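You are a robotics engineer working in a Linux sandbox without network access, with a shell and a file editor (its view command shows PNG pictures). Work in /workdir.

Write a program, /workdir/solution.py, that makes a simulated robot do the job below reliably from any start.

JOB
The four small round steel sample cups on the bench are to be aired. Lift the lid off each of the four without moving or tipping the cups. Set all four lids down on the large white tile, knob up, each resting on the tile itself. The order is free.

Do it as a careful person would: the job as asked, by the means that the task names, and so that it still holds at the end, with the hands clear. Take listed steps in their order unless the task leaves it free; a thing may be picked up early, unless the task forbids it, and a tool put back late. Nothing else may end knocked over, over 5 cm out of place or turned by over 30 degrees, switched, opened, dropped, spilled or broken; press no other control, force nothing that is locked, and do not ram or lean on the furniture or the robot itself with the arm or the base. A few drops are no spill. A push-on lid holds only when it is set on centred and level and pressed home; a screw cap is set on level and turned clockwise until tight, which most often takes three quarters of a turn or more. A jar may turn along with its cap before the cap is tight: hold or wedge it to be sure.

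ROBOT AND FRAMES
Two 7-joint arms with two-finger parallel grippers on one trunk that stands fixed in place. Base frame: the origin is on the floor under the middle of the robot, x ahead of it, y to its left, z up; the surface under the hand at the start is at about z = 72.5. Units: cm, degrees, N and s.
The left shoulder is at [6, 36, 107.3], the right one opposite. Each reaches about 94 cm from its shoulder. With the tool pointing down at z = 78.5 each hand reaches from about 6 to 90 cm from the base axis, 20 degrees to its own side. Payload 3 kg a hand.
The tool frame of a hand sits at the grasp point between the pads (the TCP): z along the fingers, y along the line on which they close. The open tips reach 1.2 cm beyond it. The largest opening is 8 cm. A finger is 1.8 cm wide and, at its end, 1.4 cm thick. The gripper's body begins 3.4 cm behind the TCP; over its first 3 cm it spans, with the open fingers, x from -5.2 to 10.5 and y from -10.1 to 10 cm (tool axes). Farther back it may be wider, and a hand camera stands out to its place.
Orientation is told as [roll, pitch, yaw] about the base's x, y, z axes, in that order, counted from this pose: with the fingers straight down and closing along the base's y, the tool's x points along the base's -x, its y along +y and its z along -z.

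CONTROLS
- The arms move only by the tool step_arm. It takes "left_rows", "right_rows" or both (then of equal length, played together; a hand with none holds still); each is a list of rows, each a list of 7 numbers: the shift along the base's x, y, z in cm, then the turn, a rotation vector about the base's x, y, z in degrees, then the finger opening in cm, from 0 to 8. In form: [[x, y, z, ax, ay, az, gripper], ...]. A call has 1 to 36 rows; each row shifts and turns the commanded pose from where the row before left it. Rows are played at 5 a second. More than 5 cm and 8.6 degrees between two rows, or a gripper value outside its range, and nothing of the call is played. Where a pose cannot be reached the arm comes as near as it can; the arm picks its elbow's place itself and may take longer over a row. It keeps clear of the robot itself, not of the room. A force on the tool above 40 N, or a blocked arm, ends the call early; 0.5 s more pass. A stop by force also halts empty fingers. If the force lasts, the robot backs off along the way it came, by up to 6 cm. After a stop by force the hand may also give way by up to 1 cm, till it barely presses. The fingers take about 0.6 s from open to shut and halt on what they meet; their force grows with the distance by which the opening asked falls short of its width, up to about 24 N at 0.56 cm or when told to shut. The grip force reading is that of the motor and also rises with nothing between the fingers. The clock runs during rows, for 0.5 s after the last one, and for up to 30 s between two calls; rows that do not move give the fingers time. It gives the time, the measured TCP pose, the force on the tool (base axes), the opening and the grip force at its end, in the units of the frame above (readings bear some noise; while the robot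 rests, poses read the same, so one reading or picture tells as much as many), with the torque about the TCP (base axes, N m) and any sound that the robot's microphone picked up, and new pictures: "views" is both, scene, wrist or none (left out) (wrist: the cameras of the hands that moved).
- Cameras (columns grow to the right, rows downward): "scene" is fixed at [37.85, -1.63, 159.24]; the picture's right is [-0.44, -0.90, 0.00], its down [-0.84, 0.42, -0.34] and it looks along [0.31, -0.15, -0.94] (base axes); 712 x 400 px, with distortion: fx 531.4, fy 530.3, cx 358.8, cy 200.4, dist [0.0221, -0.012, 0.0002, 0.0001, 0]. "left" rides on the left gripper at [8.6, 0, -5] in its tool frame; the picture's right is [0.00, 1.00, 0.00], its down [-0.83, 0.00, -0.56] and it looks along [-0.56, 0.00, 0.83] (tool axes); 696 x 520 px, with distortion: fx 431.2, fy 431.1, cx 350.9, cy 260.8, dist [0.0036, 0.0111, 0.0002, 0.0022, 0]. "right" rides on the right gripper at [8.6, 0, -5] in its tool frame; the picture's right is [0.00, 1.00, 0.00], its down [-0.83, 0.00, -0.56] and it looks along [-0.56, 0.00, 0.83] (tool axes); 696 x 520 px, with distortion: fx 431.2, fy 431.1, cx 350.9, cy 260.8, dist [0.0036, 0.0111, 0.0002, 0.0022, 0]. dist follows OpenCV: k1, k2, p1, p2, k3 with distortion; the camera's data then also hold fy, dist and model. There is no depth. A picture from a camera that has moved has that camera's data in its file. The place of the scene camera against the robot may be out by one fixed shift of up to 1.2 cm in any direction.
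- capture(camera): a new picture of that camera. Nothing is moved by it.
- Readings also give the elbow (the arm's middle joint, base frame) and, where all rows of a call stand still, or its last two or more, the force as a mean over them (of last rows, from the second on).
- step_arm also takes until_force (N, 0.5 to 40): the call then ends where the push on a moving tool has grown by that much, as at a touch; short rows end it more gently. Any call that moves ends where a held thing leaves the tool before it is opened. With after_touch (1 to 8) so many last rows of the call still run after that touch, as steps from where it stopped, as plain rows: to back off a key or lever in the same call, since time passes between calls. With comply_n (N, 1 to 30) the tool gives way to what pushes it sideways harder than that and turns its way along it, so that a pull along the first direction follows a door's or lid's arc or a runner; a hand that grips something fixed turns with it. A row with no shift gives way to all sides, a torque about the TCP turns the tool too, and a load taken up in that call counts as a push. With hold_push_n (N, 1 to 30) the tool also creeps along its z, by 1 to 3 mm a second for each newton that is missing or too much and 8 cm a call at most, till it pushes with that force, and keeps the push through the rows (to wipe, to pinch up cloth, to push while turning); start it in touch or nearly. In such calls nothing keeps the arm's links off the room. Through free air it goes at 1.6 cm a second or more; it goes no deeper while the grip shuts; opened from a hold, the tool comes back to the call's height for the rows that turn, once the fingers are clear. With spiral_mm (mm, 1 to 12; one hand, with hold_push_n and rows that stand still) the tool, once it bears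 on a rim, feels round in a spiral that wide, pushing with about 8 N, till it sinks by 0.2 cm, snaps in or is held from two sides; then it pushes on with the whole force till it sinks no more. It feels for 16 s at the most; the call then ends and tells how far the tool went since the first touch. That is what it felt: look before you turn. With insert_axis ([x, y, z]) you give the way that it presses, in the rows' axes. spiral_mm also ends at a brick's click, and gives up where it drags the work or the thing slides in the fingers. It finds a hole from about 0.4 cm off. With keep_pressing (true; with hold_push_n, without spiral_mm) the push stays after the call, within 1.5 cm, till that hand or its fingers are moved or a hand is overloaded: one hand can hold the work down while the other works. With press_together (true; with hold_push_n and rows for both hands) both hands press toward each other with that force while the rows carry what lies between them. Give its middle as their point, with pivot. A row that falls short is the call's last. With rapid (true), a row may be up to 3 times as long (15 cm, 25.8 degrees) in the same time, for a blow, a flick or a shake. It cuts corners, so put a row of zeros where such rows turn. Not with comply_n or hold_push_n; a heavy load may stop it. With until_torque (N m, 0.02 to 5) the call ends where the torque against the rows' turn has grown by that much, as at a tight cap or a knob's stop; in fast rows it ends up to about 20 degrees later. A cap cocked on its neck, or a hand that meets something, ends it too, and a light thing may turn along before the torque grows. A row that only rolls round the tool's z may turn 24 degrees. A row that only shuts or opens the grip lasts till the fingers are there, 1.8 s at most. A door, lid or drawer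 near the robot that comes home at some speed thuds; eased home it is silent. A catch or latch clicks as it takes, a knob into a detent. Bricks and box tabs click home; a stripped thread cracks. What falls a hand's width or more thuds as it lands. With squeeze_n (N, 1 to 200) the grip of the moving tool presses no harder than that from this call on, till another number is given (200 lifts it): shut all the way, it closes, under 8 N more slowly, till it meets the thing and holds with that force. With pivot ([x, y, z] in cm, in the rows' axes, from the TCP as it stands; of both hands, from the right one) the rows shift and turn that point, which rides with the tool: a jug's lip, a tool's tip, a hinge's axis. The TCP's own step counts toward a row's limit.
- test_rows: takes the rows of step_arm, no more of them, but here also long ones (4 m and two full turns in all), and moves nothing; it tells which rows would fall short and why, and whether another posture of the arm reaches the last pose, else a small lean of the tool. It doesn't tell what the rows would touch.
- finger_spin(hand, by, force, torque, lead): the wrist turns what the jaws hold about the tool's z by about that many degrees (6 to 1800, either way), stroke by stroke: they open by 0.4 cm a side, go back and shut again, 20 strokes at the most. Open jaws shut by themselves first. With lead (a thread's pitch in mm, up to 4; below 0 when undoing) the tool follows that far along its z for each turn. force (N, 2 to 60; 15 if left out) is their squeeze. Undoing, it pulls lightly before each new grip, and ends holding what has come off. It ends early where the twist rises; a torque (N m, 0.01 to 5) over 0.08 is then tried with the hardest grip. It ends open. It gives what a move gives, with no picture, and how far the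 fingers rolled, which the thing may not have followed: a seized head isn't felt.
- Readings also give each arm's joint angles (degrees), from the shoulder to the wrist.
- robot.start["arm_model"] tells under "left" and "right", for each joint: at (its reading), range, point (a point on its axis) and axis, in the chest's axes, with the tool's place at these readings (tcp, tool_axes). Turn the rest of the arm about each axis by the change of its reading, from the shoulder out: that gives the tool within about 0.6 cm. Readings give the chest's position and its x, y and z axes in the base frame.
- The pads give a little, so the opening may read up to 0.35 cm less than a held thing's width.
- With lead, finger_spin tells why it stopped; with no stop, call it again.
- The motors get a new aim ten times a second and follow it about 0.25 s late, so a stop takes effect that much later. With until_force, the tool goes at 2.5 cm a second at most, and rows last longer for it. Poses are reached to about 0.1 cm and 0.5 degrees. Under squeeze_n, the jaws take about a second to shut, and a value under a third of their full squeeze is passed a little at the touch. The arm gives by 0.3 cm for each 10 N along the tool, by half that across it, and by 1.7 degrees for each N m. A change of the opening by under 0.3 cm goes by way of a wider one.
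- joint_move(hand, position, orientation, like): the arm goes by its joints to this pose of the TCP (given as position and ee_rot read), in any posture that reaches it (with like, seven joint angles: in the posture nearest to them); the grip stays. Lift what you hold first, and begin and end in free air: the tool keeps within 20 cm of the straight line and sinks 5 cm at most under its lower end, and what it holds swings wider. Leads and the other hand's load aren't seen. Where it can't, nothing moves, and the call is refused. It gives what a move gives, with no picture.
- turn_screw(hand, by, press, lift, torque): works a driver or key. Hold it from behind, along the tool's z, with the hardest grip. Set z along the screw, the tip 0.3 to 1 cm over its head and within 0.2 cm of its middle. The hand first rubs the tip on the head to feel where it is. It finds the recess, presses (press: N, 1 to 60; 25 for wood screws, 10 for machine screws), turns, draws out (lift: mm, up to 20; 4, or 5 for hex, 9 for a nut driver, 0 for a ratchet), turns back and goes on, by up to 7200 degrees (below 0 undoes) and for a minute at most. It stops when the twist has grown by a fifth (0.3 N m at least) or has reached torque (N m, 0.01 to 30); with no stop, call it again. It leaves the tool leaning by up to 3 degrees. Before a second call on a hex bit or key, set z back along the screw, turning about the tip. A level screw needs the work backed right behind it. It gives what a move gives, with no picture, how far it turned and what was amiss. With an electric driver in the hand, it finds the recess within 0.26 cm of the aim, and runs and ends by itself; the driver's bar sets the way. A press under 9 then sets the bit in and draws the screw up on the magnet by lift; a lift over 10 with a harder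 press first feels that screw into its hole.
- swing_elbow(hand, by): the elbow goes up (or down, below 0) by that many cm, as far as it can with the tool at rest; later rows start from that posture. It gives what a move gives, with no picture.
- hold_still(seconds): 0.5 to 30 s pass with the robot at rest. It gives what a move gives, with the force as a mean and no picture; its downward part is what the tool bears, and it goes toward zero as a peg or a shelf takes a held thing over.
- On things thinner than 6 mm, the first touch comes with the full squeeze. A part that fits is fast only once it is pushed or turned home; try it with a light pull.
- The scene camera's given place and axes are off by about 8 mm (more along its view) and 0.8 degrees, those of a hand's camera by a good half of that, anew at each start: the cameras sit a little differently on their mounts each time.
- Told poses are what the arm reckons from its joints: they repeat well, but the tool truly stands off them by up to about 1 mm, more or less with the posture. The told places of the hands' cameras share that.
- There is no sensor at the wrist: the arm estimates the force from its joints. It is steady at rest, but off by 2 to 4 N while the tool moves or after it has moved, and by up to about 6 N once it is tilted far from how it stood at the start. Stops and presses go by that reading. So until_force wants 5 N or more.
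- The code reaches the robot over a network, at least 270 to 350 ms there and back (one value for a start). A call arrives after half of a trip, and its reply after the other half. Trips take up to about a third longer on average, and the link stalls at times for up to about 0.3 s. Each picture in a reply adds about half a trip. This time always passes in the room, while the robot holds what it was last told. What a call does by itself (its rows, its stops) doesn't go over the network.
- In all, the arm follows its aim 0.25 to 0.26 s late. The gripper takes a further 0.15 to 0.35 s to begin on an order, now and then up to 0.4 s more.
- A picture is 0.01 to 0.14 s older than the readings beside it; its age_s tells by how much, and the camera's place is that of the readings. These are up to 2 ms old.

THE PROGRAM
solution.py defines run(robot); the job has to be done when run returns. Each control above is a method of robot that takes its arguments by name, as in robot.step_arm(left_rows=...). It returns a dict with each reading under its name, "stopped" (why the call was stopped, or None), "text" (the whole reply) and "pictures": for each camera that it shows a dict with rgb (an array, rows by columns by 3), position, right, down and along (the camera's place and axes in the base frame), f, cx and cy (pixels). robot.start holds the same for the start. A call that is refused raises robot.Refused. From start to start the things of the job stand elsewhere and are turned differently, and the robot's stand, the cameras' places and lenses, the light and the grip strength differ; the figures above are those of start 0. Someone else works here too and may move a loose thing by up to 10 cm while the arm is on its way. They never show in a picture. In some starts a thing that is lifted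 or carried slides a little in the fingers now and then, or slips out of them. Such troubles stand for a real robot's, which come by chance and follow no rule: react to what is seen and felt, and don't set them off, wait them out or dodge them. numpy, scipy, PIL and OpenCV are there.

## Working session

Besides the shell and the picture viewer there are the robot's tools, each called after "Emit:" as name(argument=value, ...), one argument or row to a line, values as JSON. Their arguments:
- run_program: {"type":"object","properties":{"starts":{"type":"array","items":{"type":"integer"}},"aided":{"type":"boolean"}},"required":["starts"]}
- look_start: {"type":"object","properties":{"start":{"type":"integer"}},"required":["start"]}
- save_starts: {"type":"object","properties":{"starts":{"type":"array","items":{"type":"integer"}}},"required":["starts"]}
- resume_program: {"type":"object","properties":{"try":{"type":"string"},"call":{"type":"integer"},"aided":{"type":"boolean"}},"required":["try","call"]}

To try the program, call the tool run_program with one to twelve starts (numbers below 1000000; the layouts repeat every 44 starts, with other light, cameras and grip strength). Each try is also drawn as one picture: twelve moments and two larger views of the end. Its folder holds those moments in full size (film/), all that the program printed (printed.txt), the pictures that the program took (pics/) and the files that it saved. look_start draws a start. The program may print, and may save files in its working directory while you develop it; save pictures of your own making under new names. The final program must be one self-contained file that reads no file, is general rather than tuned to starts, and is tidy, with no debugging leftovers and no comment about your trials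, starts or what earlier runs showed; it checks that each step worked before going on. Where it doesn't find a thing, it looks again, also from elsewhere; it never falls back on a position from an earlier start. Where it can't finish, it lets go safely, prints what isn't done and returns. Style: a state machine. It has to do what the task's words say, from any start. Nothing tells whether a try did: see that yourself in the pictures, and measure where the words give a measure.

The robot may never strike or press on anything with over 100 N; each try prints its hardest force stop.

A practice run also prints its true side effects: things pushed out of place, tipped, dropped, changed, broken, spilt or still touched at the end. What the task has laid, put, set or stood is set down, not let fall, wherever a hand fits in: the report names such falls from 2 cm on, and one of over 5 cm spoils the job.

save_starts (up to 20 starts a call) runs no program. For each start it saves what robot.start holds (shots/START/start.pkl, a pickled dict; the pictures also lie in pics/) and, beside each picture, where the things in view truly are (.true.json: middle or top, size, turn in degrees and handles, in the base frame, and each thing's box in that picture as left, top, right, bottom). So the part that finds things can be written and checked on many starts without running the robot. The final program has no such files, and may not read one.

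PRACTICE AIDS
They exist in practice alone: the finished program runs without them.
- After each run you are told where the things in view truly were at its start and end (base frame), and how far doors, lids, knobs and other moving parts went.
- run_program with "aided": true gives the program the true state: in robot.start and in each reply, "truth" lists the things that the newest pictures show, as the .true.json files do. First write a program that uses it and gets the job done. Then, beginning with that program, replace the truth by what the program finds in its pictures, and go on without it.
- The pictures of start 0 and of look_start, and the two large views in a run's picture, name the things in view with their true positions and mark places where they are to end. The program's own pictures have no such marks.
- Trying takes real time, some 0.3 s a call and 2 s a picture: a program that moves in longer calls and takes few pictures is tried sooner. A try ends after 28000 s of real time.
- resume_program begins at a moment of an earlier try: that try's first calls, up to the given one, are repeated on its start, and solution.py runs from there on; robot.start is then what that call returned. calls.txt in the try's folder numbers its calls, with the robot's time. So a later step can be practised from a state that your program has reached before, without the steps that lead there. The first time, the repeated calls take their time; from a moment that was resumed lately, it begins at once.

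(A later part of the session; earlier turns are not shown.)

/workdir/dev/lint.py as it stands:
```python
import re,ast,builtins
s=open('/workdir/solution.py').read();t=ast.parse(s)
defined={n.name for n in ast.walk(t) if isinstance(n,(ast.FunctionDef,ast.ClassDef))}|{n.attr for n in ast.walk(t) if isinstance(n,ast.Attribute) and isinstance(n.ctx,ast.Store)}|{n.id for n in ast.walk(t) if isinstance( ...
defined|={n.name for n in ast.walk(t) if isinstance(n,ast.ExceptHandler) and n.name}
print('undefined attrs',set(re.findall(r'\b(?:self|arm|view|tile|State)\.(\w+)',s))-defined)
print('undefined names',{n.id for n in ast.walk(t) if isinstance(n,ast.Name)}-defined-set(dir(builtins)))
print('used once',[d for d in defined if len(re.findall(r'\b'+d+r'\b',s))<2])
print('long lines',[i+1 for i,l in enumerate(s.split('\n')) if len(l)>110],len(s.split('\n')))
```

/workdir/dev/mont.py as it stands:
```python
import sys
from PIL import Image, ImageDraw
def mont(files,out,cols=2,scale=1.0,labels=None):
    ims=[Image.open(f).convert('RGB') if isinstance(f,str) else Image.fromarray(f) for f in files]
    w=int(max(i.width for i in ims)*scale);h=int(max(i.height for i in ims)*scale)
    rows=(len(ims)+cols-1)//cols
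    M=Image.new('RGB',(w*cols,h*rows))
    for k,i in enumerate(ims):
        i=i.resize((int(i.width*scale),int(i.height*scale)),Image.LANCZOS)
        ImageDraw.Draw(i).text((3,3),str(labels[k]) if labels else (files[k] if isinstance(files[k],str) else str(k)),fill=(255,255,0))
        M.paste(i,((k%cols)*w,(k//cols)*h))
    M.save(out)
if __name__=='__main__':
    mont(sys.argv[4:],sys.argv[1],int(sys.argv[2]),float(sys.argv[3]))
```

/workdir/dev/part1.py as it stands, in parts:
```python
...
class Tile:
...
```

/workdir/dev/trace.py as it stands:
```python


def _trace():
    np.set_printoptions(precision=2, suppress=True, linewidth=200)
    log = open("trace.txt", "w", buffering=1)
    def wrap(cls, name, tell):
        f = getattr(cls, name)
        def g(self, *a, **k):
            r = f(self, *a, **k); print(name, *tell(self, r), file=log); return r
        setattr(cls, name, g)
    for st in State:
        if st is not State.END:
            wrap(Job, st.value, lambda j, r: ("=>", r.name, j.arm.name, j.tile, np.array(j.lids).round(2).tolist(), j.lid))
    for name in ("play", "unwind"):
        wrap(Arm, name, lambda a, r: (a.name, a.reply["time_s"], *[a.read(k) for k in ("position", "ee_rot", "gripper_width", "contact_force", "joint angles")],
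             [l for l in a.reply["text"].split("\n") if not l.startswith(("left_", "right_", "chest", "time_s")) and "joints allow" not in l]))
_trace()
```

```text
  File "solution.py", line 761, in <genexpr>
    if all(apart(spot, other) > LID_SPACING for other in self.lids_but(lid))]
                                ^^^^^^^^^^^
NameError: name 'LID_SPACING' is not defined

start 55: the program crashed; ended at 18 s after 7 calls; force stops 0; side effects: none; picture: runs/012_start55/film.png
truly, at the start (base frame, cm): domed cup lid middle [75.8, 7.8, 77.6], turned -90.0 degrees; large white tile middle [59.6, -24.4, 72.8], turned 63.0 degrees; domed cup lid middle [75.9, 0.8, 77.6], turned -67.0 degrees; domed cup lid middle [76.4, -12.9, 77.6], turned -21.0 degrees; flat cup lid middle [76.5, -26.3, 77.6], turned 25.0 degrees; steel sample cup middle [76.5, -26.3, 74.6], turned 25.0 degrees; amber rubber tube middle [69.8, 22.1, 72.9]; bath mains switch middle [79.9, -16.4, 81.3], turned to 0.0 degrees (shut 0.0, open 90.0); steel sample cup middle [75.8, 7.8, 74.6], turned -90.0 degrees; pipette plunger middle [77.8, 16.5, 73.8], slid to -0.0 (shut 0.0, open 1.2); bath temperature dial middle [79.5, -3.5, 81.3], turned to 0.0 degrees (shut 0.0, open 260.0); steel sample cup middle [75.9, 0.8, 74.6], turned -67.0 degrees; steel sample cup middle [76.4, -12.9, 74.6], turned -21.0 degrees; wide steel ring middle [90.2, -19.5, 95.0], turned -89.0 degrees; bagged buffer salt bottle middle [80.3, 32.2, 75.8], turned -88.0 degrees; pipette middle [89.6, 18.8, 73.3], turned 15.0 degrees
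truly, at the end (base frame, cm): domed cup lid middle [75.8, 7.8, 77.6], turned -90.0 degrees; large white tile middle [59.6, -24.4, 72.8], turned 63.0 degrees; domed cup lid middle [75.9, 0.8, 77.6], turned -67.0 degrees; domed cup lid middle [76.4, -12.9, 77.6], turned -21.0 degrees; flat cup lid middle [76.5, -26.3, 77.6], turned 25.0 degrees; bath temperature dial middle [79.5, -3.5, 81.3], turned to 0.0 degrees (shut 0.0, open 260.0); bath mains switch middle [79.9, -16.4, 81.3], turned to 0.0 degrees (shut 0.0, open 90.0); wide steel ring middle [90.2, -19.5, 95.0], turned -89.0 degrees; steel sample cup middle [75.9, 0.8, 74.6], turned -67.0 degrees; steel sample cup middle [76.4, -12.9, 74.6], turned -21.0 degrees; steel sample cup middle [75.8, 7.8, 74.6], turned -90.0 degrees; six-hole bath cover middle [95.8, -8.1, 94.0], turned -89.0 degrees; steel sample cup middle [76.5, -26.3, 74.6], turned 25.0 degrees; water bath middle [94.6, -7.6, 82.7], turned -88.0 degrees; pipette plunger middle [77.8, 16.5, 73.8], slid to -0.0 (shut 0.0, open 1.2); amber rubber tube middle [69.8, 22.1, 72.9]
truly, parts that move: bath mains switch turns from 0 (shut) to 90 (open) degrees: 0 at the start, 0 to 0 on the way, 0 at the end; pipette plunger slides from 0 (shut) to 12 (open) mm: -0 at the start, -0 to -0 on the way, -0 at the end; bath temperature dial turns from 0 (shut) to 260 (open) degrees: 0 at the start, 0 to 0 on the way, 0 at the end
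Traceback (most recent call last):
  File "solution.py", line 808, in run
    Job(robot).run()
    ~~~~~~~~~~~~~~^^
  File "solution.py", line 550, in run
    state = getattr(self, state.value)()
  File "solution.py", line 818, in g
    r = f(self, *a, **k); print(name, *tell(self, r), file=log); return r
  File "solution.py", line 592, in choose
    for lid, arm, spot in self.moves():
                          ~~~~~~~~~~^^
  File "solution.py", line 779, in moves
    return sorted(((lid, arm, spot) for lid in self.lids_to_move() for arm in self.arms
                                               ~~~~~~~~~~~~~~~~~^^
  File "solution.py", line 766, in lids_to_move
    if lids and not any(self.free_spots(lid) for lid in lids):
                    ~~~^^^^^^^^^^^^^^^^^^^^^^^^^^^^^^^^^^^^^^
  File "solution.py", line 766, in <genexpr>
    if lids and not any(self.free_spots(lid) for lid in lids):
                        ~~~~~~~~~~~~~~~^^^^^
  File "solution.py", line 761, in free_spots
    if all(apart(spot, other) > LID_SPACING for other in self.lids_but(lid))]
       ~~~^^^^^^^^^^^^^^^^^^^^^^^^^^^^^^^^^^^^^^^^^^^^^^^^^^^^^^^^^^^^^^^^^^
  File "solution.py", line 761, in <genexpr>
    if all(apart(spot, other) > LID_SPACING for other in self.lids_but(lid))]
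                                ^^^^^^^^^^^
NameError: name 'LID_SPACING' is not defined

start 72: the program crashed; ended at 14 s after 6 calls; force stops 0; side effects: none; picture: runs/012_start72/film.png
truly, at the start (base frame, cm): domed cup lid middle [50.8, 17.8, 77.6], turned -90.0 degrees; large white tile middle [35.4, 4.7, 72.8], turned -101.0 degrees; domed cup lid middle [50.9, 10.8, 77.6], turned -67.0 degrees; domed cup lid middle [51.4, -2.9, 77.6], turned -21.0 degrees; flat cup lid middle [51.5, -16.3, 77.6], turned 25.0 degrees; steel sample cup middle [51.5, -16.3, 74.6], turned 25.0 degrees; bath mains switch middle [54.9, -6.4, 81.3], turned to 0.0 degrees (shut 0.0, open 90.0); narrow steel ring middle [65.2, -9.5, 95.0], turned -89.0 degrees; wide steel ring middle [65.2, -9.5, 95.0], turned -89.0 degrees; knobbed hole cap middle [65.2, -9.5, 95.6], turned -89.0 degrees; narrow steel ring middle [64.8, 13.2, 95.0], turned -89.0 degrees; wide steel ring middle [64.8, 13.2, 95.0], turned -89.0 degrees; knobbed hole cap middle [64.8, 13.2, 95.6], turned -89.0 degrees; pipette plunger middle [52.8, 26.5, 73.8], slid to -0.0 (shut 0.0, open 1.2); pipette middle [64.6, 28.8, 73.3], turned 15.0 degrees; bagged buffer salt bottle middle [55.3, 42.2, 75.8], turned -88.0 degrees
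truly, at the end (base frame, cm): domed cup lid middle [50.8, 17.8, 77.6], turned -90.0 degrees; large white tile middle [35.4, 4.7, 72.8], turned -101.0 degrees; domed cup lid middle [50.9, 10.8, 77.6], turned -67.0 degrees; domed cup lid middle [51.4, -2.9, 77.6], turned -21.0 degrees; flat cup lid middle [51.5, -16.3, 77.6], turned 25.0 degrees; bath temperature dial middle [54.5, 6.5, 81.3], turned to 0.0 degrees (shut 0.0, open 260.0); napkin pack middle [46.9, -57.7, 77.6], turned -80.0 degrees; bath mains switch middle [54.9, -6.4, 81.3], turned to 0.0 degrees (shut 0.0, open 90.0); knobbed hole cap middle [65.0, 1.8, 95.6], turned -89.0 degrees; wide steel ring middle [65.0, 1.8, 95.0], turned -89.0 degrees; narrow steel ring middle [65.0, 1.8, 95.0], turned -89.0 degrees; knobbed hole cap middle [64.8, 13.2, 95.6], turned -89.0 degrees; wide steel ring middle [64.8, 13.2, 95.0], turned -89.0 degrees; narrow steel ring middle [64.8, 13.2, 95.0], turned -89.0 degrees; steel sample cup middle [50.9, 10.8, 74.6], turned -67.0 degrees; steel sample cup middle [51.4, -2.9, 74.6], turned -21.0 degrees
truly, parts that move: bath mains switch turns from 0 (shut) to 90 (open) degrees: 0 at the start, 0 to 0 on the way, 0 at the end; pipette plunger slides from 0 (shut) to 12 (open) mm: -0 at the start, -0 to -0 on the way, -0 at the end; bath temperature dial turns from 0 (shut) to 260 (open) degrees: 0 at the start, 0 to 0 on the way, 0 at the end; hot plate dial turns from 0 (shut) to 270 (open) degrees: 0 at the start, 0 to 0 on the way, 0 at the end
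Traceback (most recent call last):
  File "solution.py", line 808, in run
    Job(robot).run()
    ~~~~~~~~~~~~~~^^
  File "solution.py", line 550, in run
    state = getattr(self, state.value)()
  File "solution.py", line 818, in g
    r = f(self, *a, **k); print(name, *tell(self, r), file=log); return r
  File "solution.py", line 592, in choose
    for lid, arm, spot in self.moves():
                          ~~~~~~~~~~^^
  File "solution.py", line 779, in moves
    return sorted(((lid, arm, spot) for lid in self.lids_to_move() for arm in self.arms
                                               ~~~~~~~~~~~~~~~~~^^
  File "solution.py", line 766, in lids_to_move
    if lids and not any(self.free_spots(lid) for lid in lids):
                    ~~~^^^^^^^^^^^^^^^^^^^^^^^^^^^^^^^^^^^^^^
  File "solution.py", line 766, in <genexpr>
    if lids and not any(self.free_spots(lid) for lid in lids):
                        ~~~~~~~~~~~~~~~^^^^^
  File "solution.py", line 761, in free_spots
    if all(apart(spot, other) > LID_SPACING for other in self.lids_but(lid))]
       ~~~^^^^^^^^^^^^^^^^^^^^^^^^^^^^^^^^^^^^^^^^^^^^^^^^^^^^^^^^^^^^^^^^^^
  File "solution.py", line 761, in <genexpr>
    if all(apart(spot, other) > LID_SPACING for other in self.lids_but(lid))]
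                                ^^^^^^^^^^^
NameError: name 'LID_SPACING' is not defined

start 110: the program crashed; ended at 18 s after 7 calls; force stops 0; side effects: none; picture: runs/012_start110/film.png
truly, at the start (base frame, cm): domed cup lid middle [55.8, 12.8, 77.6], turned -90.0 degrees; large white tile middle [37.2, -14.6, 72.8], turned 105.0 degrees; domed cup lid middle [55.9, 5.8, 77.6], turned -67.0 degrees; domed cup lid middle [56.4, -7.9, 77.6], turned -21.0 degrees; flat cup lid middle [56.5, -21.3, 77.6], turned 25.0 degrees; knobbed hole cap middle [69.8, 8.2, 95.6], turned -89.0 degrees; wide steel ring middle [69.8, 8.2, 95.0], turned -89.0 degrees; narrow steel ring middle [69.8, 8.2, 95.0], turned -89.0 degrees; bath temperature dial middle [59.5, 1.5, 81.3], turned to 0.0 degrees (shut 0.0, open 260.0); steel sample cup middle [55.8, 12.8, 74.6], turned -90.0 degrees; bath mains switch middle [59.9, -11.4, 81.3], turned to 0.0 degrees (shut 0.0, open 90.0); pipette plunger middle [57.8, 21.5, 73.8], slid to -0.0 (shut 0.0, open 1.2); knobbed hole cap middle [70.2, -14.5, 95.6], turned -89.0 degrees; wide steel ring middle [70.2, -14.5, 95.0], turned -89.0 degrees; narrow steel ring middle [70.2, -14.5, 95.0], turned -89.0 degrees; knobbed hole cap middle [70.0, -3.2, 95.6], turned -89.0 degrees
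truly, at the end (base frame, cm): domed cup lid middle [55.8, 12.8, 77.6], turned -90.0 degrees; large white tile middle [37.2, -14.6, 72.8], turned 105.0 degrees; domed cup lid middle [55.9, 5.8, 77.6], turned -67.0 degrees; domed cup lid middle [56.4, -7.9, 77.6], turned -21.0 degrees; flat cup lid middle [56.5, -21.3, 77.6], turned 25.0 degrees; black vial cap middle [46.0, 51.7, 77.0], turned -50.0 degrees; black vial cap middle [47.1, 55.9, 77.0], turned -90.0 degrees; bath temperature dial middle [59.5, 1.5, 81.3], turned to 0.0 degrees (shut 0.0, open 260.0); glass sample vial middle [46.0, 51.7, 75.0], turned -50.0 degrees; glass sample vial middle [47.1, 55.9, 75.0], turned -90.0 degrees; knobbed hole cap middle [69.8, 8.2, 95.6], turned -89.0 degrees; wide steel ring middle [69.8, 8.2, 95.0], turned -89.0 degrees; narrow steel ring middle [69.8, 8.2, 95.0], turned -89.0 degrees; knobbed hole cap middle [70.0, -3.2, 95.6], turned -89.0 degrees; wide steel ring middle [70.0, -3.2, 95.0], turned -89.0 degrees; narrow steel ring middle [70.0, -3.2, 95.0], turned -89.0 degrees
truly, parts that move: bath temperature dial turns from 0 (shut) to 260 (open) degrees: 0 at the start, 0 to 0 on the way, 0 at the end; bath mains switch turns from 0 (shut) to 90 (open) degrees: 0 at the start, 0 to 0 on the way, 0 at the end; pipette plunger slides from 0 (shut) to 12 (open) mm: -0 at the start, -0 to -0 on the way, -0 at the end; hot plate dial turns from 0 (shut) to 270 (open) degrees: 0 at the start, 0 to 0 on the way, 0 at the end
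Traceback (most recent call last):
  File "solution.py", line 808, in run
    Job(robot).run()
    ~~~~~~~~~~~~~~^^
  File "solution.py", line 550, in run
    state = getattr(self, state.value)()
  File "solution.py", line 818, in g
    r = f(self, *a, **k); print(name, *tell(self, r), file=log); return r
  File "solution.py", line 592, in choose
    for lid, arm, spot in self.moves():
                          ~~~~~~~~~~^^
  File "solution.py", line 779, in moves
    return sorted(((lid, arm, spot) for lid in self.lids_to_move() for arm in self.arms
                                               ~~~~~~~~~~~~~~~~~^^
  File "solution.py", line 766, in lids_to_move
    if lids and not any(self.free_spots(lid) for lid in lids):
                    ~~~^^^^^^^^^^^^^^^^^^^^^^^^^^^^^^^^^^^^^^
  File "solution.py", line 766, in <genexpr>
    if lids and not any(self.free_spots(lid) for lid in lids):
                        ~~~~~~~~~~~~~~~^^^^^
  File "solution.py", line 761, in free_spots
    if all(apart(spot, other) > LID_SPACING for other in self.lids_but(lid))]
       ~~~^^^^^^^^^^^^^^^^^^^^^^^^^^^^^^^^^^^^^^^^^^^^^^^^^^^^^^^^^^^^^^^^^^
  File "solution.py", line 761, in <genexpr>
    if all(apart(spot, other) > LID_SPACING for other in self.lids_but(lid))]
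                                ^^^^^^^^^^^
NameError: name 'LID_SPACING' is not defined

start 86: the program crashed; ended at 19 s after 7 calls; force stops 0; side effects: none; picture: runs/012_start86/film.png
truly, at the start (base frame, cm): domed cup lid middle [70.8, 17.8, 77.6], turned -90.0 degrees; large white tile middle [53.2, -16.5, 72.8], turned 118.0 degrees; domed cup lid middle [70.9, 10.8, 77.6], turned -67.0 degrees; domed cup lid middle [71.4, -2.9, 77.6], turned -21.0 degrees; flat cup lid middle [71.5, -16.3, 77.6], turned 25.0 degrees; amber rubber tube middle [64.8, 32.1, 72.9]; steel sample cup middle [71.5, -16.3, 74.6], turned 25.0 degrees; steel sample cup middle [70.8, 17.8, 74.6], turned -90.0 degrees; pipette plunger middle [72.8, 26.5, 73.8], slid to -0.0 (shut 0.0, open 1.2); bath temperature dial middle [74.5, 6.5, 81.3], turned to 0.0 degrees (shut 0.0, open 260.0); steel sample cup middle [70.9, 10.8, 74.6], turned -67.0 degrees; knobbed hole cap middle [84.8, 13.2, 95.6], turned -89.0 degrees; wide steel ring middle [84.8, 13.2, 95.0], turned -89.0 degrees; narrow steel ring middle [84.8, 13.2, 95.0], turned -89.0 degrees; napkin pack middle [66.9, -57.7, 77.6], turned -80.0 degrees; hot plate dial middle [77.2, -52.7, 78.8], turned to 0.0 degrees (shut 0.0, open 270.0)
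truly, at the end (base frame, cm): domed cup lid middle [70.8, 17.8, 77.6], turned -90.0 degrees; large white tile middle [53.2, -16.5, 72.8], turned 118.0 degrees; domed cup lid middle [70.9, 10.8, 77.6], turned -67.0 degrees; domed cup lid middle [71.4, -2.9, 77.6], turned -21.0 degrees; flat cup lid middle [71.5, -16.3, 77.6], turned 25.0 degrees; bath temperature dial middle [74.5, 6.5, 81.3], turned to 0.0 degrees (shut 0.0, open 260.0); bath mains switch middle [74.9, -6.4, 81.3], turned to 0.0 degrees (shut 0.0, open 90.0); knobbed hole cap middle [85.0, 1.8, 95.6], turned -89.0 degrees; wide steel ring middle [85.0, 1.8, 95.0], turned -89.0 degrees; narrow steel ring middle [85.0, 1.8, 95.0], turned -89.0 degrees; knobbed hole cap middle [84.8, 13.2, 95.6], turned -89.0 degrees; wide steel ring middle [84.8, 13.2, 95.0], turned -89.0 degrees; narrow steel ring middle [84.8, 13.2, 95.0], turned -89.0 degrees; knobbed hole cap middle [85.2, -9.5, 95.6], turned -89.0 degrees; wide steel ring middle [85.2, -9.5, 95.0], turned -89.0 degrees; narrow steel ring middle [85.2, -9.5, 95.0], turned -89.0 degrees
truly, parts that move: pipette plunger slides from 0 (shut) to 12 (open) mm: -0 at the start, -0 to -0 on the way, -0 at the end; bath temperature dial turns from 0 (shut) to 260 (open) degrees: 0 at the start, 0 to 0 on the way, 0 at the end; hot plate dial turns from 0 (shut) to 270 (open) degrees: 0 at the start, 0 to 0 on the way, 0 at the end; bath mains switch turns from 0 (shut) to 90 (open) degrees: 0 at the start, 0 to 0 on the way, 0 at the end
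Traceback (most recent call last):
  File "solution.py", line 808, in run
    Job(robot).run()
    ~~~~~~~~~~~~~~^^
  File "solution.py", line 550, in run
    state = getattr(self, state.value)()
  File "solution.py", line 818, in g
    r = f(self, *a, **k); print(name, *tell(self, r), file=log); return r
  File "solution.py", line 592, in choose
    for lid, arm, spot in self.moves():
                          ~~~~~~~~~~^^
  File "solution.py", line 779, in moves
    return sorted(((lid, arm, spot) for lid in self.lids_to_move() for arm in self.arms
                                               ~~~~~~~~~~~~~~~~~^^
  File "solution.py", line 766, in lids_to_move
    if lids and not any(self.free_spots(lid) for lid in lids):
                    ~~~^^^^^^^^^^^^^^^^^^^^^^^^^^^^^^^^^^^^^^
  File "solution.py", line 766, in <genexpr>
    if lids and not any(self.free_spots(lid) for lid in lids):
                        ~~~~~~~~~~~~~~~^^^^^
  File "solution.py", line 761, in free_spots
    if all(apart(spot, other) > LID_SPACING for other in self.lids_but(lid))]
       ~~~^^^^^^^^^^^^^^^^^^^^^^^^^^^^^^^^^^^^^^^^^^^^^^^^^^^^^^^^^^^^^^^^^^
  File "solution.py", line 761, in <genexpr>
    if all(apart(spot, other) > LID_SPACING for other in self.lids_but(lid))]
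                                ^^^^^^^^^^^
NameError: name 'LID_SPACING' is not defined

start 50: the program crashed; ended at 14 s after 6 calls; force stops 0; side effects: none; picture: runs/012_start50/film.png
truly, at the start (base frame, cm): domed cup lid middle [50.8, 17.8, 77.6], turned -90.0 degrees; large white tile middle [38.5, 2.7, 72.8], turned -87.0 degrees; domed cup lid middle [50.9, 10.8, 77.6], turned -67.0 degrees; domed cup lid middle [51.4, -2.9, 77.6], turned -21.0 degrees; flat cup lid middle [51.5, -16.3, 77.6], turned 25.0 degrees; narrow steel ring middle [64.8, 13.2, 95.0], turned -89.0 degrees; wide steel ring middle [64.8, 13.2, 95.0], turned -89.0 degrees; knobbed hole cap middle [64.8, 13.2, 95.6], turned -89.0 degrees; narrow steel ring middle [76.5, 13.4, 95.0], turned -89.0 degrees; wide steel ring middle [76.5, 13.4, 95.0], turned -89.0 degrees; knobbed hole cap middle [76.5, 13.4, 95.6], turned -89.0 degrees; narrow steel ring middle [65.2, -9.5, 95.0], turned -89.0 degrees; wide steel ring middle [65.2, -9.5, 95.0], turned -89.0 degrees; knobbed hole cap middle [65.2, -9.5, 95.6], turned -89.0 degrees; bath mains switch middle [54.9, -6.4, 81.3], turned to 0.0 degrees (shut 0.0, open 90.0); steel sample cup middle [51.5, -16.3, 74.6], turned 25.0 degrees
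truly, at the end (base frame, cm): domed cup lid middle [50.8, 17.8, 77.6], turned -90.0 degrees; large white tile middle [38.5, 2.7, 72.8], turned -87.0 degrees; domed cup lid middle [50.9, 10.8, 77.6], turned -67.0 degrees; domed cup lid middle [51.4, -2.9, 77.6], turned -21.0 degrees; flat cup lid middle [51.5, -16.3, 77.6], turned 25.0 degrees; bath temperature dial middle [54.5, 6.5, 81.3], turned to 0.0 degrees (shut 0.0, open 260.0); knobbed hole cap middle [65.0, 1.8, 95.6], turned -89.0 degrees; wide steel ring middle [65.0, 1.8, 95.0], turned -89.0 degrees; narrow steel ring middle [65.0, 1.8, 95.0], turned -89.0 degrees; bath mains switch middle [54.9, -6.4, 81.3], turned to 0.0 degrees (shut 0.0, open 90.0); knobbed hole cap middle [64.8, 13.2, 95.6], turned -89.0 degrees; wide steel ring middle [64.8, 13.2, 95.0], turned -89.0 degrees; narrow steel ring middle [64.8, 13.2, 95.0], turned -89.0 degrees; knobbed hole cap middle [65.2, -9.5, 95.6], turned -89.0 degrees; wide steel ring middle [65.2, -9.5, 95.0], turned -89.0 degrees; narrow steel ring middle [65.2, -9.5, 95.0], turned -89.0 degrees
truly, parts that move: bath mains switch turns from 0 (shut) to 90 (open) degrees: 0 at the start, 0 to 0 on the way, 0 at the end; bath temperature dial turns from 0 (shut) to 260 (open) degrees: 0 at the start, 0 to 0 on the way, 0 at the end
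Traceback (most recent call last):
  File "solution.py", line 808, in run
    Job(robot).run()
    ~~~~~~~~~~~~~~^^
  File "solution.py", line 550, in run
    state = getattr(self, state.value)()
  File "solution.py", line 818, in g
    r = f(self, *a, **k); print(name, *tell(self, r), file=log); return r
  File "solution.py", line 592, in choose
    for lid, arm, spot in self.moves():
                          ~~~~~~~~~~^^
  File "solution.py", line 779, in moves
    return sorted(((lid, arm, spot) for lid in self.lids_to_move() for arm in self.arms
                                               ~~~~~~~~~~~~~~~~~^^
  File "solution.py", line 766, in lids_to_move
    if lids and not any(self.free_spots(lid) for lid in lids):
                    ~~~^^^^^^^^^^^^^^^^^^^^^^^^^^^^^^^^^^^^^^
  File "solution.py", line 766, in <genexpr>
    if lids and not any(self.free_spots(lid) for lid in lids):
                        ~~~~~~~~~~~~~~~^^^^^
  File "solution.py", line 761, in free_spots
    if all(apart(spot, other) > LID_SPACING for other in self.lids_but(lid))]
       ~~~^^^^^^^^^^^^^^^^^^^^^^^^^^^^^^^^^^^^^^^^^^^^^^^^^^^^^^^^^^^^^^^^^^
  File "solution.py", line 761, in <genexpr>
    if all(apart(spot, other) > LID_SPACING for other in self.lids_but(lid))]
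                                ^^^^^^^^^^^
NameError: name 'LID_SPACING' is not defined

start 45: the program crashed; ended at 17 s after 7 calls; force stops 0; side effects: none; picture: runs/012_start45/film.png
truly, at the start (base frame, cm): domed cup lid middle [65.8, 7.8, 77.6], turned -90.0 degrees; large white tile middle [52.5, -25.3, 72.8], turned -95.0 degrees; domed cup lid middle [65.9, 0.8, 77.6], turned -67.0 degrees; domed cup lid middle [66.4, -12.9, 77.6], turned -21.0 degrees; flat cup lid middle [66.5, -26.3, 77.6], turned 25.0 degrees; knobbed hole cap middle [79.8, 3.2, 95.6], turned -89.0 degrees; wide steel ring middle [79.8, 3.2, 95.0], turned -89.0 degrees; narrow steel ring middle [79.8, 3.2, 95.0], turned -89.0 degrees; steel sample cup middle [65.8, 7.8, 74.6], turned -90.0 degrees; pipette plunger middle [67.8, 16.5, 73.8], slid to -0.0 (shut 0.0, open 1.2); bath temperature dial middle [69.5, -3.5, 81.3], turned to 0.0 degrees (shut 0.0, open 260.0); amber rubber tube middle [59.8, 22.1, 72.9]; steel sample cup middle [65.9, 0.8, 74.6], turned -67.0 degrees; pipette middle [79.6, 18.8, 73.3], turned 15.0 degrees; knobbed hole cap middle [80.0, -8.2, 95.6], turned -89.0 degrees; wide steel ring middle [80.0, -8.2, 95.0], turned -89.0 degrees
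truly, at the end (base frame, cm): domed cup lid middle [65.8, 7.8, 77.6], turned -90.0 degrees; large white tile middle [52.5, -25.3, 72.8], turned -95.0 degrees; domed cup lid middle [65.9, 0.8, 77.6], turned -67.0 degrees; domed cup lid middle [66.4, -12.9, 77.6], turned -21.0 degrees; flat cup lid middle [66.5, -26.3, 77.6], turned 25.0 degrees; bath temperature dial middle [69.5, -3.5, 81.3], turned to 0.0 degrees (shut 0.0, open 260.0); knobbed hole cap middle [80.0, -8.2, 95.6], turned -89.0 degrees; wide steel ring middle [80.0, -8.2, 95.0], turned -89.0 degrees; narrow steel ring middle [80.0, -8.2, 95.0], turned -89.0 degrees; bath mains switch middle [69.9, -16.4, 81.3], turned to 0.0 degrees (shut 0.0, open 90.0); knobbed hole cap middle [79.8, 3.2, 95.6], turned -89.0 degrees; wide steel ring middle [79.8, 3.2, 95.0], turned -89.0 degrees; narrow steel ring middle [79.8, 3.2, 95.0], turned -89.0 degrees; wide steel ring middle [80.2, -19.5, 95.0], turned -89.0 degrees; steel sample cup middle [66.4, -12.9, 74.6], turned -21.0 degrees; steel sample cup middle [65.9, 0.8, 74.6], turned -67.0 degrees
truly, parts that move: pipette plunger slides from 0 (shut) to 12 (open) mm: -0 at the start, -0 to -0 on the way, -0 at the end; bath temperature dial turns from 0 (shut) to 260 (open) degrees: 0 at the start, 0 to 0 on the way, 0 at the end; bath mains switch turns from 0 (shut) to 90 (open) degrees: 0 at the start, 0 to 0 on the way, 0 at the end
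Traceback (most recent call last):
  File "solution.py", line 808, in run
    Job(robot).run()
    ~~~~~~~~~~~~~~^^
  File "solution.py", line 550, in run
    state = getattr(self, state.value)()
  File "solution.py", line 818, in g
    r = f(self, *a, **k); print(name, *tell(self, r), file=log); return r
  File "solution.py", line 592, in choose
    for lid, arm, spot in self.moves():
                          ~~~~~~~~~~^^
  File "solution.py", line 779, in moves
    return sorted(((lid, arm, spot) for lid in self.lids_to_move() for arm in self.arms
                                               ~~~~~~~~~~~~~~~~~^^
  File "solution.py", line 766, in lids_to_move
    if lids and not any(self.free_spots(lid) for lid in lids):
                    ~~~^^^^^^^^^^^^^^^^^^^^^^^^^^^^^^^^^^^^^^
  File "solution.py", line 766, in <genexpr>
    if lids and not any(self.free_spots(lid) for lid in lids):
                        ~~~~~~~~~~~~~~~^^^^^
  File "solution.py", line 761, in free_spots
    if all(apart(spot, other) > LID_SPACING for other in self.lids_but(lid))]
       ~~~^^^^^^^^^^^^^^^^^^^^^^^^^^^^^^^^^^^^^^^^^^^^^^^^^^^^^^^^^^^^^^^^^^
  File "solution.py", line 761, in <genexpr>
    if all(apart(spot, other) > LID_SPACING for other in self.lids_but(lid))]
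                                ^^^^^^^^^^^
NameError: name 'LID_SPACING' is not defined
```

```bash
cd /workdir/dev && grep -n "LID_SPACING" part1.py; grep -q "^LID_SPACING" part1.py || sed -i 's/^SPOTS = .*/&\nLID_SPACING = 2 * LID_RADIUS + 0.2/' part1.py; sed -i 's/^print(.undefined attrs/defined|={n.name for n in ast.walk(t) if isinstance(n,ast.ExceptHandler) and n.name}\n&/' lint.py; sed -i '/import time/d' trace.py; cat part1.py part2.py trace.py > ../solution.py; python lint.py; grep -h "^survey" ../runs/012_*/trace.txt | sed 's/Tile(centre=array//; s/angle=np.float64//; s/  */ /g' | cut -c1-190
```

```text
undefined attrs set()
undefined names set()
used once []
long lines [822, 824, 825] 827
survey => CHOOSE right ([ 36.86, -14.86, 73.1 ]), (105.34650977614834)) [[56.22, -21.38, 76.57], [56.13, -8.03, 76.57], [55.56, 5.63, 76.57], [55.45, 12.53, 76.57]] None
survey => CHOOSE right ([ 52.04, -25.29, 73.1 ]), (84.66840976939072)) [[65.5, 0.68, 76.57], [66.04, -26.33, 76.57], [65.99, -12.98, 76.57], [65.41, 7.6, 76.57]] None
survey => CHOOSE left ([38.56, 2.58, 73.1 ]), (92.53256390890975)) [[51.08, 10.72, 76.57], [51.58, -16.57, 76.57], [51.55, -3.05, 76.57], [51.02, 17.65, 76.57]] None
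survey => CHOOSE right ([35.53, -1.99, 73.1 ]), (89.98043638008095)) [[51.43, -2.92, 76.57], [51.44, -16.31, 76.57], [50.95, 10.84, 76.57], [50.84, 17.75, 76.57]] None
survey => CHOOSE right ([ 59.82, -24.56, 73.1 ]), (63.32307121975243)) [[76.76, -26.48, 76.57], [76.75, -13.07, 76.57], [76.23, 0.7, 76.57], [76.16, 7.62, 76.57]] None
survey => CHOOSE right ([68.33, -6.38, 73.1 ]), (91.83653792729184)) [[80.79, 17.64, 76.57], [81.3, -3.01, 76.57], [80.85, 10.72, 76.57], [81.37, -16.41, 76.57]] None
survey => CHOOSE right ([58.61, -6.81, 73.1 ]), (87.42202684303618)) [[75.73, 15.86, 76.57], [76.38, -11.19, 76.57], [76.3, 2.17, 76.57], [75.63, 22.75, 76.57]] None
survey => CHOOSE left ([35.37, 4.84, 73.1 ]), (79.68175142874662)) [[50.92, 11.16, 76.57], [51.72, -16.01, 76.57], [51.59, -2.61, 76.57], [50.79, 18.13, 76.57]] None
survey => CHOOSE right ([ 60.28, -15.34, 73.1 ]), (75.3618080119548)) [[76.27, -11.14, 76.57], [75.68, 15.88, 76.57], [76.16, 2.19, 76.57], [75.6, 22.83, 76.57]] None
survey => CHOOSE left ([58.77, 22.98, 73.1 ]), (132.8444666252563)) [[56.76, 50.49, 76.57], [66.86, 41.14, 76.57], [76.37, 31.61, 76.57], [51.81, 55.34, 76.57]] None
survey => CHOOSE right ([ 60.18, -26.54, 73.1 ]), (91.73888014092711)) [[80.98, -3.03, 76.57], [81.12, -16.37, 76.57], [80.49, 10.63, 76.57], [80.42, 17.53, 76.57]] None
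survey => CHOOSE right ([ 53.3 , -16.44, 73.1 ]), (117.83800129462321)) [[71.14, 10.81, 76.57], [71.67, -2.91, 76.57], [71.76, -16.33, 76.57], [71.05, 17.74, 76.57]] None
```

Emit:
run_program(
  starts=[78,84],
)

```text
start 78: the program ran to its end; ended at 124 s after 70 calls; force stops 0; side effects: none; picture: runs/013_start78/film.png
truly, at the start (base frame, cm): domed cup lid middle [51.6, 55.6, 77.6], turned -45.0 degrees; large white tile middle [58.7, 23.2, 72.8], turned 133.0 degrees; domed cup lid middle [56.6, 50.7, 77.6], turned -22.0 degrees; domed cup lid middle [66.7, 41.4, 77.6], turned 24.0 degrees; flat cup lid middle [76.2, 32.0, 77.6], turned 70.0 degrees; amber rubber tube middle [37.3, 61.5, 72.9]; knobbed hole cap middle [64.8, 62.3, 95.6], turned -44.0 degrees; wide steel ring middle [64.8, 62.3, 95.0], turned -44.0 degrees; narrow steel ring middle [64.8, 62.3, 95.0], turned -44.0 degrees; pipette plunger middle [46.8, 63.2, 73.8], slid to -0.0 (shut 0.0, open 1.2); steel sample cup middle [51.6, 55.6, 74.6], turned -45.0 degrees; bath temperature dial middle [62.2, 50.2, 81.3], turned to 0.0 degrees (shut 0.0, open 260.0); bagged buffer salt bottle middle [37.5, 76.0, 75.8], turned -43.0 degrees; steel sample cup middle [56.6, 50.7, 74.6], turned -22.0 degrees; pipette middle [53.6, 73.2, 73.3], turned 60.0 degrees; steel sample cup middle [76.2, 32.0, 74.6], turned 70.0 degrees
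truly, at the end (base frame, cm): domed cup lid middle [51.3, 27.4, 74.3], turned -45.0 degrees; large white tile middle [58.7, 23.2, 72.8], turned 133.0 degrees; domed cup lid middle [58.8, 26.7, 74.3], turned -22.0 degrees; domed cup lid middle [58.8, 19.2, 74.3], turned 23.0 degrees; flat cup lid middle [66.3, 18.5, 74.3], turned 70.0 degrees; bath mains switch middle [71.6, 41.4, 81.3], turned to 0.0 degrees (shut 0.0, open 90.0); knobbed hole cap middle [81.1, 46.5, 95.6], turned -44.0 degrees; wide steel ring middle [81.1, 46.5, 95.0], turned -44.0 degrees; narrow steel ring middle [81.1, 46.5, 95.0], turned -44.0 degrees; steel sample cup middle [76.2, 32.0, 74.6], turned 70.0 degrees; steel sample cup middle [66.7, 41.4, 74.6], turned 24.0 degrees; bath temperature dial middle [62.2, 50.2, 81.3], turned to 0.0 degrees (shut 0.0, open 260.0); knobbed hole cap middle [72.9, 54.4, 95.6], turned -44.0 degrees; wide steel ring middle [72.9, 54.4, 95.0], turned -44.0 degrees; narrow steel ring middle [72.9, 54.4, 95.0], turned -44.0 degrees; black vial cap middle [79.0, 55.1, 100.3], turned -45.0 degrees
truly, parts that move: pipette plunger slides from 0 (shut) to 12 (open) mm: -0 at the start, -0 to -0 on the way, -0 at the end; bath temperature dial turns from 0 (shut) to 260 (open) degrees: 0 at the start, 0 to 0 on the way, 0 at the end; bath mains switch turns from 0 (shut) to 90 (open) degrees: 0 at the start, 0 to 0 on the way, 0 at the end
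Done: all four lids rest on the tile, knob up.

start 84: the program ran to its end; ended at 178 s after 99 calls; force stops 0; side effects: none; picture: runs/013_start84/film.png
truly, at the start (base frame, cm): domed cup lid middle [80.8, 17.8, 77.6], turned -90.0 degrees; large white tile middle [60.6, -26.4, 72.8], turned -88.0 degrees; domed cup lid middle [80.9, 10.8, 77.6], turned -67.0 degrees; domed cup lid middle [81.4, -2.9, 77.6], turned -21.0 degrees; flat cup lid middle [81.5, -16.3, 77.6], turned 25.0 degrees; amber rubber tube middle [74.8, 32.1, 72.9]; steel sample cup middle [81.5, -16.3, 74.6], turned 25.0 degrees; steel sample cup middle [80.8, 17.8, 74.6], turned -90.0 degrees; pipette plunger middle [82.8, 26.5, 73.8], slid to -0.0 (shut 0.0, open 1.2); steel sample cup middle [80.9, 10.8, 74.6], turned -67.0 degrees; bath mains switch middle [84.9, -6.4, 81.3], turned to 0.0 degrees (shut 0.0, open 90.0); bath temperature dial middle [84.5, 6.5, 81.3], turned to 0.0 degrees (shut 0.0, open 260.0); steel sample cup middle [81.4, -2.9, 74.6], turned -21.0 degrees; bagged buffer salt bottle middle [85.3, 42.2, 75.8], turned -88.0 degrees; pipette middle [94.6, 28.8, 73.3], turned 15.0 degrees; napkin pack middle [76.9, -57.7, 77.6], turned -80.0 degrees
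truly, at the end (base frame, cm): domed cup lid middle [57.5, -18.3, 74.3], turned -97.0 degrees; large white tile middle [60.6, -26.4, 72.8], turned -88.0 degrees; domed cup lid middle [63.0, -23.5, 74.3], turned -67.0 degrees; domed cup lid middle [57.7, -29.7, 74.3], turned -51.0 degrees; flat cup lid middle [63.1, -35.0, 74.3], turned 24.0 degrees; steel sample cup middle [81.5, -16.3, 74.6], turned 25.0 degrees; napkin pack middle [76.9, -57.7, 77.6], turned -80.0 degrees; bath mains switch middle [84.9, -6.4, 81.3], turned to 0.0 degrees (shut 0.0, open 90.0); steel sample cup middle [81.4, -2.9, 74.6], turned -21.0 degrees; hot plate dial middle [87.2, -52.7, 78.8], turned to 0.0 degrees (shut 0.0, open 270.0); narrow steel ring middle [95.2, -9.5, 95.0], turned -89.0 degrees; wide steel ring middle [95.2, -9.5, 95.0], turned -89.0 degrees; knobbed hole cap middle [95.2, -9.5, 95.6], turned -89.0 degrees
truly, parts that move: pipette plunger slides from 0 (shut) to 12 (open) mm: -0 at the start, -0 to -0 on the way, -0 at the end; bath mains switch turns from 0 (shut) to 90 (open) degrees: 0 at the start, 0 to 0 on the way, 0 at the end; bath temperature dial turns from 0 (shut) to 260 (open) degrees: 0 at the start, 0 to 0 on the way, 0 at the end; hot plate dial turns from 0 (shut) to 270 (open) degrees: 0 at the start, 0 to 0 on the way, 0 at the end
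Trying again: the lid slipped out of the fingers.
Done: all four lids rest on the tile, knob up.
```

```bash
cd /workdir && cat > dev/tr.sh <<'E'
#!/bin/bash
# tr.sh run pattern before after : compact trace excerpt
sed 's/Tile(centre=array//; s/angle=np.float64(\([0-9]*\.[0-9]\)[0-9]*)/\1/; s/  */ /g; s/the force on the tool changed by as much as was asked.*/TOUCH/' /workdir/runs/$1/trace.txt | grep -B${3:-0} -A${4:-0} -- "$2" | cut -c1-${5:-230}
E
chmod +x dev/tr.sh; dev/tr.sh 013_start84 "carry => RELEASE" 7 18; ls runs/013_start84/pics | grep png | tr '\n' ' '; dev/tr.sh 013_start84 "out of reach"
```

```text
play right 24.9 [ 81.08 -16.37 81.93] [ 0.1 -19.7 1. ] 3.04 [ 0.2 0.4 -0.5] [ 13. 51.6 2.1 84.1 -13.7 25.6 24.3] []
aim => GRASP right ([ 60.23, -26.53, 73.1 ]), 91.7) [[80.97, -3.02, 76.57], [80.48, 10.61, 76.57], [80.41, 17.52, 76.57]] [ 81.45 -16.3 76.57]
play right 29.0 [ 81.53 -16.31 79.26] [ 0.3 -20.2 1. ] 3.04 [-0.3 -0.9 -1.1] [ 13.3 55.5 1.6 81.5 -13.8 23.8 24.6] []
play right 30.5 [ 81.5 -16.22 79.27] [ 0.3 -20.2 1. ] 1.04 [-0.4 -0.8 -1. ] [ 13.4 55.5 1.6 81.5 -13.8 23.8 24.7] []
grasp => CARRY right ([ 60.23, -26.53, 73.1 ]), 91.7) [[80.97, -3.02, 76.57], [80.48, 10.61, 76.57], [80.41, 17.52, 76.57]] [ 81.45 -16.3 76.57]
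play right 31.9 [ 81.5 -16.3 80.71] [ 0.3 -20.1 1. ] 1.04 [ 0.3 0. -0.7] [ 13.2 53.7 1.8 82.4 -13.6 24.7 24.4] []
play right 34.5 [ 70.28 -22.09 80.59] [ 0.2 -20.1 1. ] 0.0 [-0.5 -1.4 -1. ] [ 12.7 37.3 -1.8 115.1 -16.6 8.2 26.4] ['stopped in row 9 (right hand): the held thing left the tool; the commanded pose is now the measured one']
carry => RELEASE right ([ 60.23, -26.53, 73.1 ]), 91.7) [[80.97, -3.02, 76.57], [80.48, 10.61, 76.57], [80.41, 17.52, 76.57]] [ 81.45 -16.3 76.57]
play right 36.0 [ 70.39 -22.03 80.59] [ 0.2 -20.1 1. ] 3.0 [-0.4 -0.5 -0.3] [ 12.5 37.3 -1.6 115. -16.5 8.2 26.3] []
play right 37.4 [ 70.37 -21.99 83.57] [ 0.3 -20.1 1. ] 3.0 [-0.6 -0.3 -1.3] [ 11.7 33.3 -0.5 116.2 -15.9 11. 25.4] []
release => SURVEY right ([ 60.23, -26.53, 73.1 ]), 91.7) [[80.97, -3.02, 76.57], [80.48, 10.61, 76.57], [80.41, 17.52, 76.57]] [ 81.45 -16.3 76.57]
play right 41.0 [ 55.37 -26.49 103.97] [ 0.1 -0.2 1.3] 8.0 [ 0. 0. -0.4] [ 2.2 -5.8 8.5 130.2 1.1 55.3 8.8] []
unwind right 41.0 [ 55.37 -26.49 103.97] [ 0.1 -0.2 1.3] 8.0 [ 0. 0. -0.4] [ 2.2 -5.8 8.5 130.2 1.1 55.3 8.8] []
survey => CHOOSE right ([ 60.2 , -26.54, 73.1 ]), 91.6) [[72.76, -17.02, 72.77], [80.97, -3.02, 76.57], [80.48, 10.61, 76.57], [80.41, 17.52, 76.57]] [ 81.45 -16.3 76.57]
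choose => AIM right ([ 60.2 , -26.54, 73.1 ]), 91.6) [[72.76, -17.02, 72.77], [80.97, -3.02, 76.57], [80.48, 10.61, 76.57], [80.41, 17.52, 76.57]] [ 72.76 -17.02 72.77]
play right 46.3 [ 69.83 -17.1 84.53] [ 0.2 -19.9 0.7] 2.98 [-0.3 -0.3 -1.4] [ 11.6 33.1 3.6 113.9 -25.5 15. 37.2] []
play right 49.8 [ 72.51 -16.92 78.18] [ 0.2 -19.8 1.2] 2.98 [-1.5 -0.3 -0.4] [ 12.6 44.4 1.9 104.9 -25.8 12.4 36.9] []
aim => GRASP right ([ 60.2 , -26.54, 73.1 ]), 91.6) [[80.97, -3.02, 76.57], [80.48, 10.61, 76.57], [80.41, 17.52, 76.57]] [ 73.06 -16.84 72.77]
play right 52.6 [ 73. -16.92 75.45] [ -0.3 -19.9 1.3] 2.98 [-0.1 -0.4 -0.8] [ 13.9 48.7 0.3 102. -26.1 11.1 37.6] []
play right 54.1 [ 73. -16.92 75.49] [ -0.3 -19.9 1.3] 1.04 [-0.7 -0.5 0.1] [ 13.8 48.6 0.4 102. -26.1 11.1 37.6] []
grasp => CARRY right ([ 60.2 , -26.54, 73.1 ]), 91.6) [[80.97, -3.02, 76.57], [80.48, 10.61, 76.57], [80.41, 17.52, 76.57]] [ 73.06 -16.84 72.77]
play right 56.8 [ 73.04 -16.98 80.78] [ -0.3 -19.9 1.3] 1.04 [ 0.2 -0.3 -2.2] [ 12.1 41.7 2.7 105.1 -24.8 15.2 35.5] []
play right 60.1 [ 62.93 -34.92 80.15] [ -0.3 -20. 1.4] 1.0 [-0.5 -0.9 -1.1] [ -5.6 29.4 1.5 132.3 -31.5 -1.8 26. ] []
carry => SET_DOWN right ([ 60.2 , -26.54, 73.1 ]), 91.6) [[80.97, -3.02, 76.57], [80.48, 10.61, 76.57], [80.41, 17.52, 76.57]] [ 73.06 -16.84 72.77]
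play right 63.3 [ 63. -34.97 76.69] [ -0.3 -19.9 1.4] 1.0 [ 0.4 -0.4 -0.5] [ -1.3 35. -2.9 130. -31.3 -5.8 27. ] ["stopped in row 9 (right hand): TOUCH
set_down => RELEASE right ([ 60.2 , -26.54, 73.1 ]), 91.6) [[80.97, -3.02, 76.57], [80.48, 10.61, 76.57], [80.41, 17.52, 76.57]] [ 73.06 -16.84 72.77]
000_left.png 000_right.png 000_scene.png 004_scene.png 006_right.png 009_right.png 012_right.png 015_right.png 026_right.png 030_right.png 032_right.png 039_right.png 045_right.png 050_left.png 053_left.png 060_left.png 066_left.png 070_left.png 072_left.png 079_left.png 087_left.png 093_right.png 101_left.png 103_left.png 109_left.png 118_left.png 123_right.png play left 130.7 [ 62.87 -23.32 94.72] [-0.1 -7.6 1.4] 8.0 [1.5 0.4 0.2] [48.9 69.5 -4.9 27.1 -1. 78.4 48.9] ['left hand out of reach, approached as far as the arm can: row 5 (row 5: the arm is stretched; short by 2.4 cm and 2.0 de
play left 131.8 [ 62.77 -23.3 94.89] [ 0. -7.6 1.2] 8.0 [1.1 0.8 0.1] [49.1 67.1 -4.9 31.3 -1.3 76.7 48.9] ['left hand out of reach, approached as far as the arm can: row 1 (row 1: the arm is stretched; short by 2.8 cm and 2.0 deg
play left 133.0 [ 62.67 -23.15 95.45] [-0.2 -7.1 1.3] 8.0 [0.9 0.8 0.9] [49. 65.7 -4.6 33. -1. 76.5 48.7] ['left hand out of reach, approached as far as the arm can: row 1 (row 1: the arm is stretched; short by 2.5 cm and 2.0 degr
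play left 135.5 [ 62.64 -23.16 95.81] [-0.3 -6.6 1.2] 8.0 [0.8 1.1 0.1] [48.5 68.8 -4.2 26.7 -0.9 80. 48.5] ['left hand out of reach, approached as far as the arm can: row 1 (row 1: the arm is stretched; short by 2.4 cm and 2.0 de
play left 136.6 [ 62.55 -23.08 96.2 ] [-0.3 -6.6 1.3] 8.0 [0.7 1.3 0.4] [48.4 71.1 -4.5 21.9 -0.5 82.4 48.4] ['left hand out of reach, approached as far as the arm can: row 1 (row 1: the arm is stretched; short by 2.4 cm and 2.0 d
play left 137.7 [ 62.48 -22.99 96.53] [-0.2 -6.2 0.9] 8.0 [0.3 0.3 1. ] [48.7 67.2 -4.7 28.5 -0.2 80. 47.9] ['left hand out of reach, approached as far as the arm can: row 1 (row 1: the arm is stretched; short by 3.5 cm and 3.0 de
play right 140.2 [ 45.31 -36.62 103.99] [0.3 0.1 0.9] 7.96 [-0.5 -1.7 -1.4] [-21.8 -26.5 20.1 148.9 10.9 56.8 -10.6] ['right hand out of reach, approached as far as the arm can: row 8 (row 8: the arm would meet the other arm; shor
unwind right 140.2 [ 45.31 -36.62 103.99] [0.3 0.1 0.9] 7.96 [-0.5 -1.7 -1.4] [-21.8 -26.5 20.1 148.9 10.9 56.8 -10.6] ['right hand out of reach, approached as far as the arm can: row 8 (row 8: the arm would meet the other arm; sh
--
play left 169.3 [ 57.52 -29.43 92.39] [ -1.3 -9.3 -12.4] 7.96 [ 1. -0.8 -0.4] [53.2 68.5 -1.1 33.1 -4.2 70.5 41.4] ['left hand out of reach, approached as far as the arm can: row 4 (row 4: the arm is stretched; short by 0.8 cm and
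play left 170.3 [ 57.47 -29.4 92.67] [ -1.4 -8.7 -12. ] 7.96 [ 1.6 0. -0.4] [53.5 70.7 -2.4 28.5 -2.5 73.3 41.3] ['left hand out of reach, approached as far as the arm can: row 1 (row 1: the arm is stretched; short by 3.5 cm and 5
play left 171.4 [ 57.47 -29.35 92.93] [ -1.4 -8.7 -12. ] 7.96 [ 0.8 0.3 -0.6] [53.5 70.6 -2.4 28.3 -2.4 73.7 41.3] ['left hand out of reach, approached as far as the arm can: row 1 (row 1: the arm is stretched; short by 3.5 cm and
play left 173.6 [ 57.37 -29.29 93.25] [ -1.3 -8.6 -11.5] 7.96 [ 2.2 -0.4 0.5] [53.6 69.2 -2.5 30.3 -2.5 73.2 41.9] ['left hand out of reach, approached as far as the arm can: row 1 (row 1: the arm is stretched; short by 3.4 cm and
play left 174.6 [ 57.33 -29.19 93.56] [ -1.6 -8.2 -10.9] 7.96 [ 0.8 -0.6 0.8] [53.4 68.8 -2.3 30.5 -2.2 73.6 42.2] ['left hand out of reach, approached as far as the arm can: row 1 (row 1: the arm is stretched; short by 3.3 cm and
play left 175.7 [ 57.24 -29.15 93.98] [ -1.4 -8. -11. ] 7.96 [ 1.4 -0.1 0.1] [53.5 70.5 -2.6 26.8 -1.9 75.8 42.1] ['left hand out of reach, approached as far as the arm can: row 1 (row 1: the arm is stretched; short by 3.1 cm and 
play right 177.7 [ 40.63 -41.37 103.98] [0.3 0.1 1.7] 7.96 [-0.3 -1.2 -0.9] [-22.6 -34.3 13.4 155.6 9.1 58.6 -18. ] ['right hand out of reach, approached as far as the arm can: row 6 (row 6: the arm would meet the other arm; short
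unwind right 177.7 [ 40.63 -41.37 103.98] [0.3 0.1 1.7] 7.96 [-0.3 -1.2 -0.9] [-22.6 -34.3 13.4 155.6 9.1 58.6 -18. ] ['right hand out of reach, approached as far as the arm can: row 6 (row 6: the arm would meet the other arm; sho
```

```bash
cd /workdir && P=runs/013_start84/pics; python dev/mont.py dev/m1.png 3 0.62 $P/026_right.png $P/030_right.png $P/032_right.png $P/039_right.png $P/093_right.png $P/123_right.png
```

```text
(no output)
```

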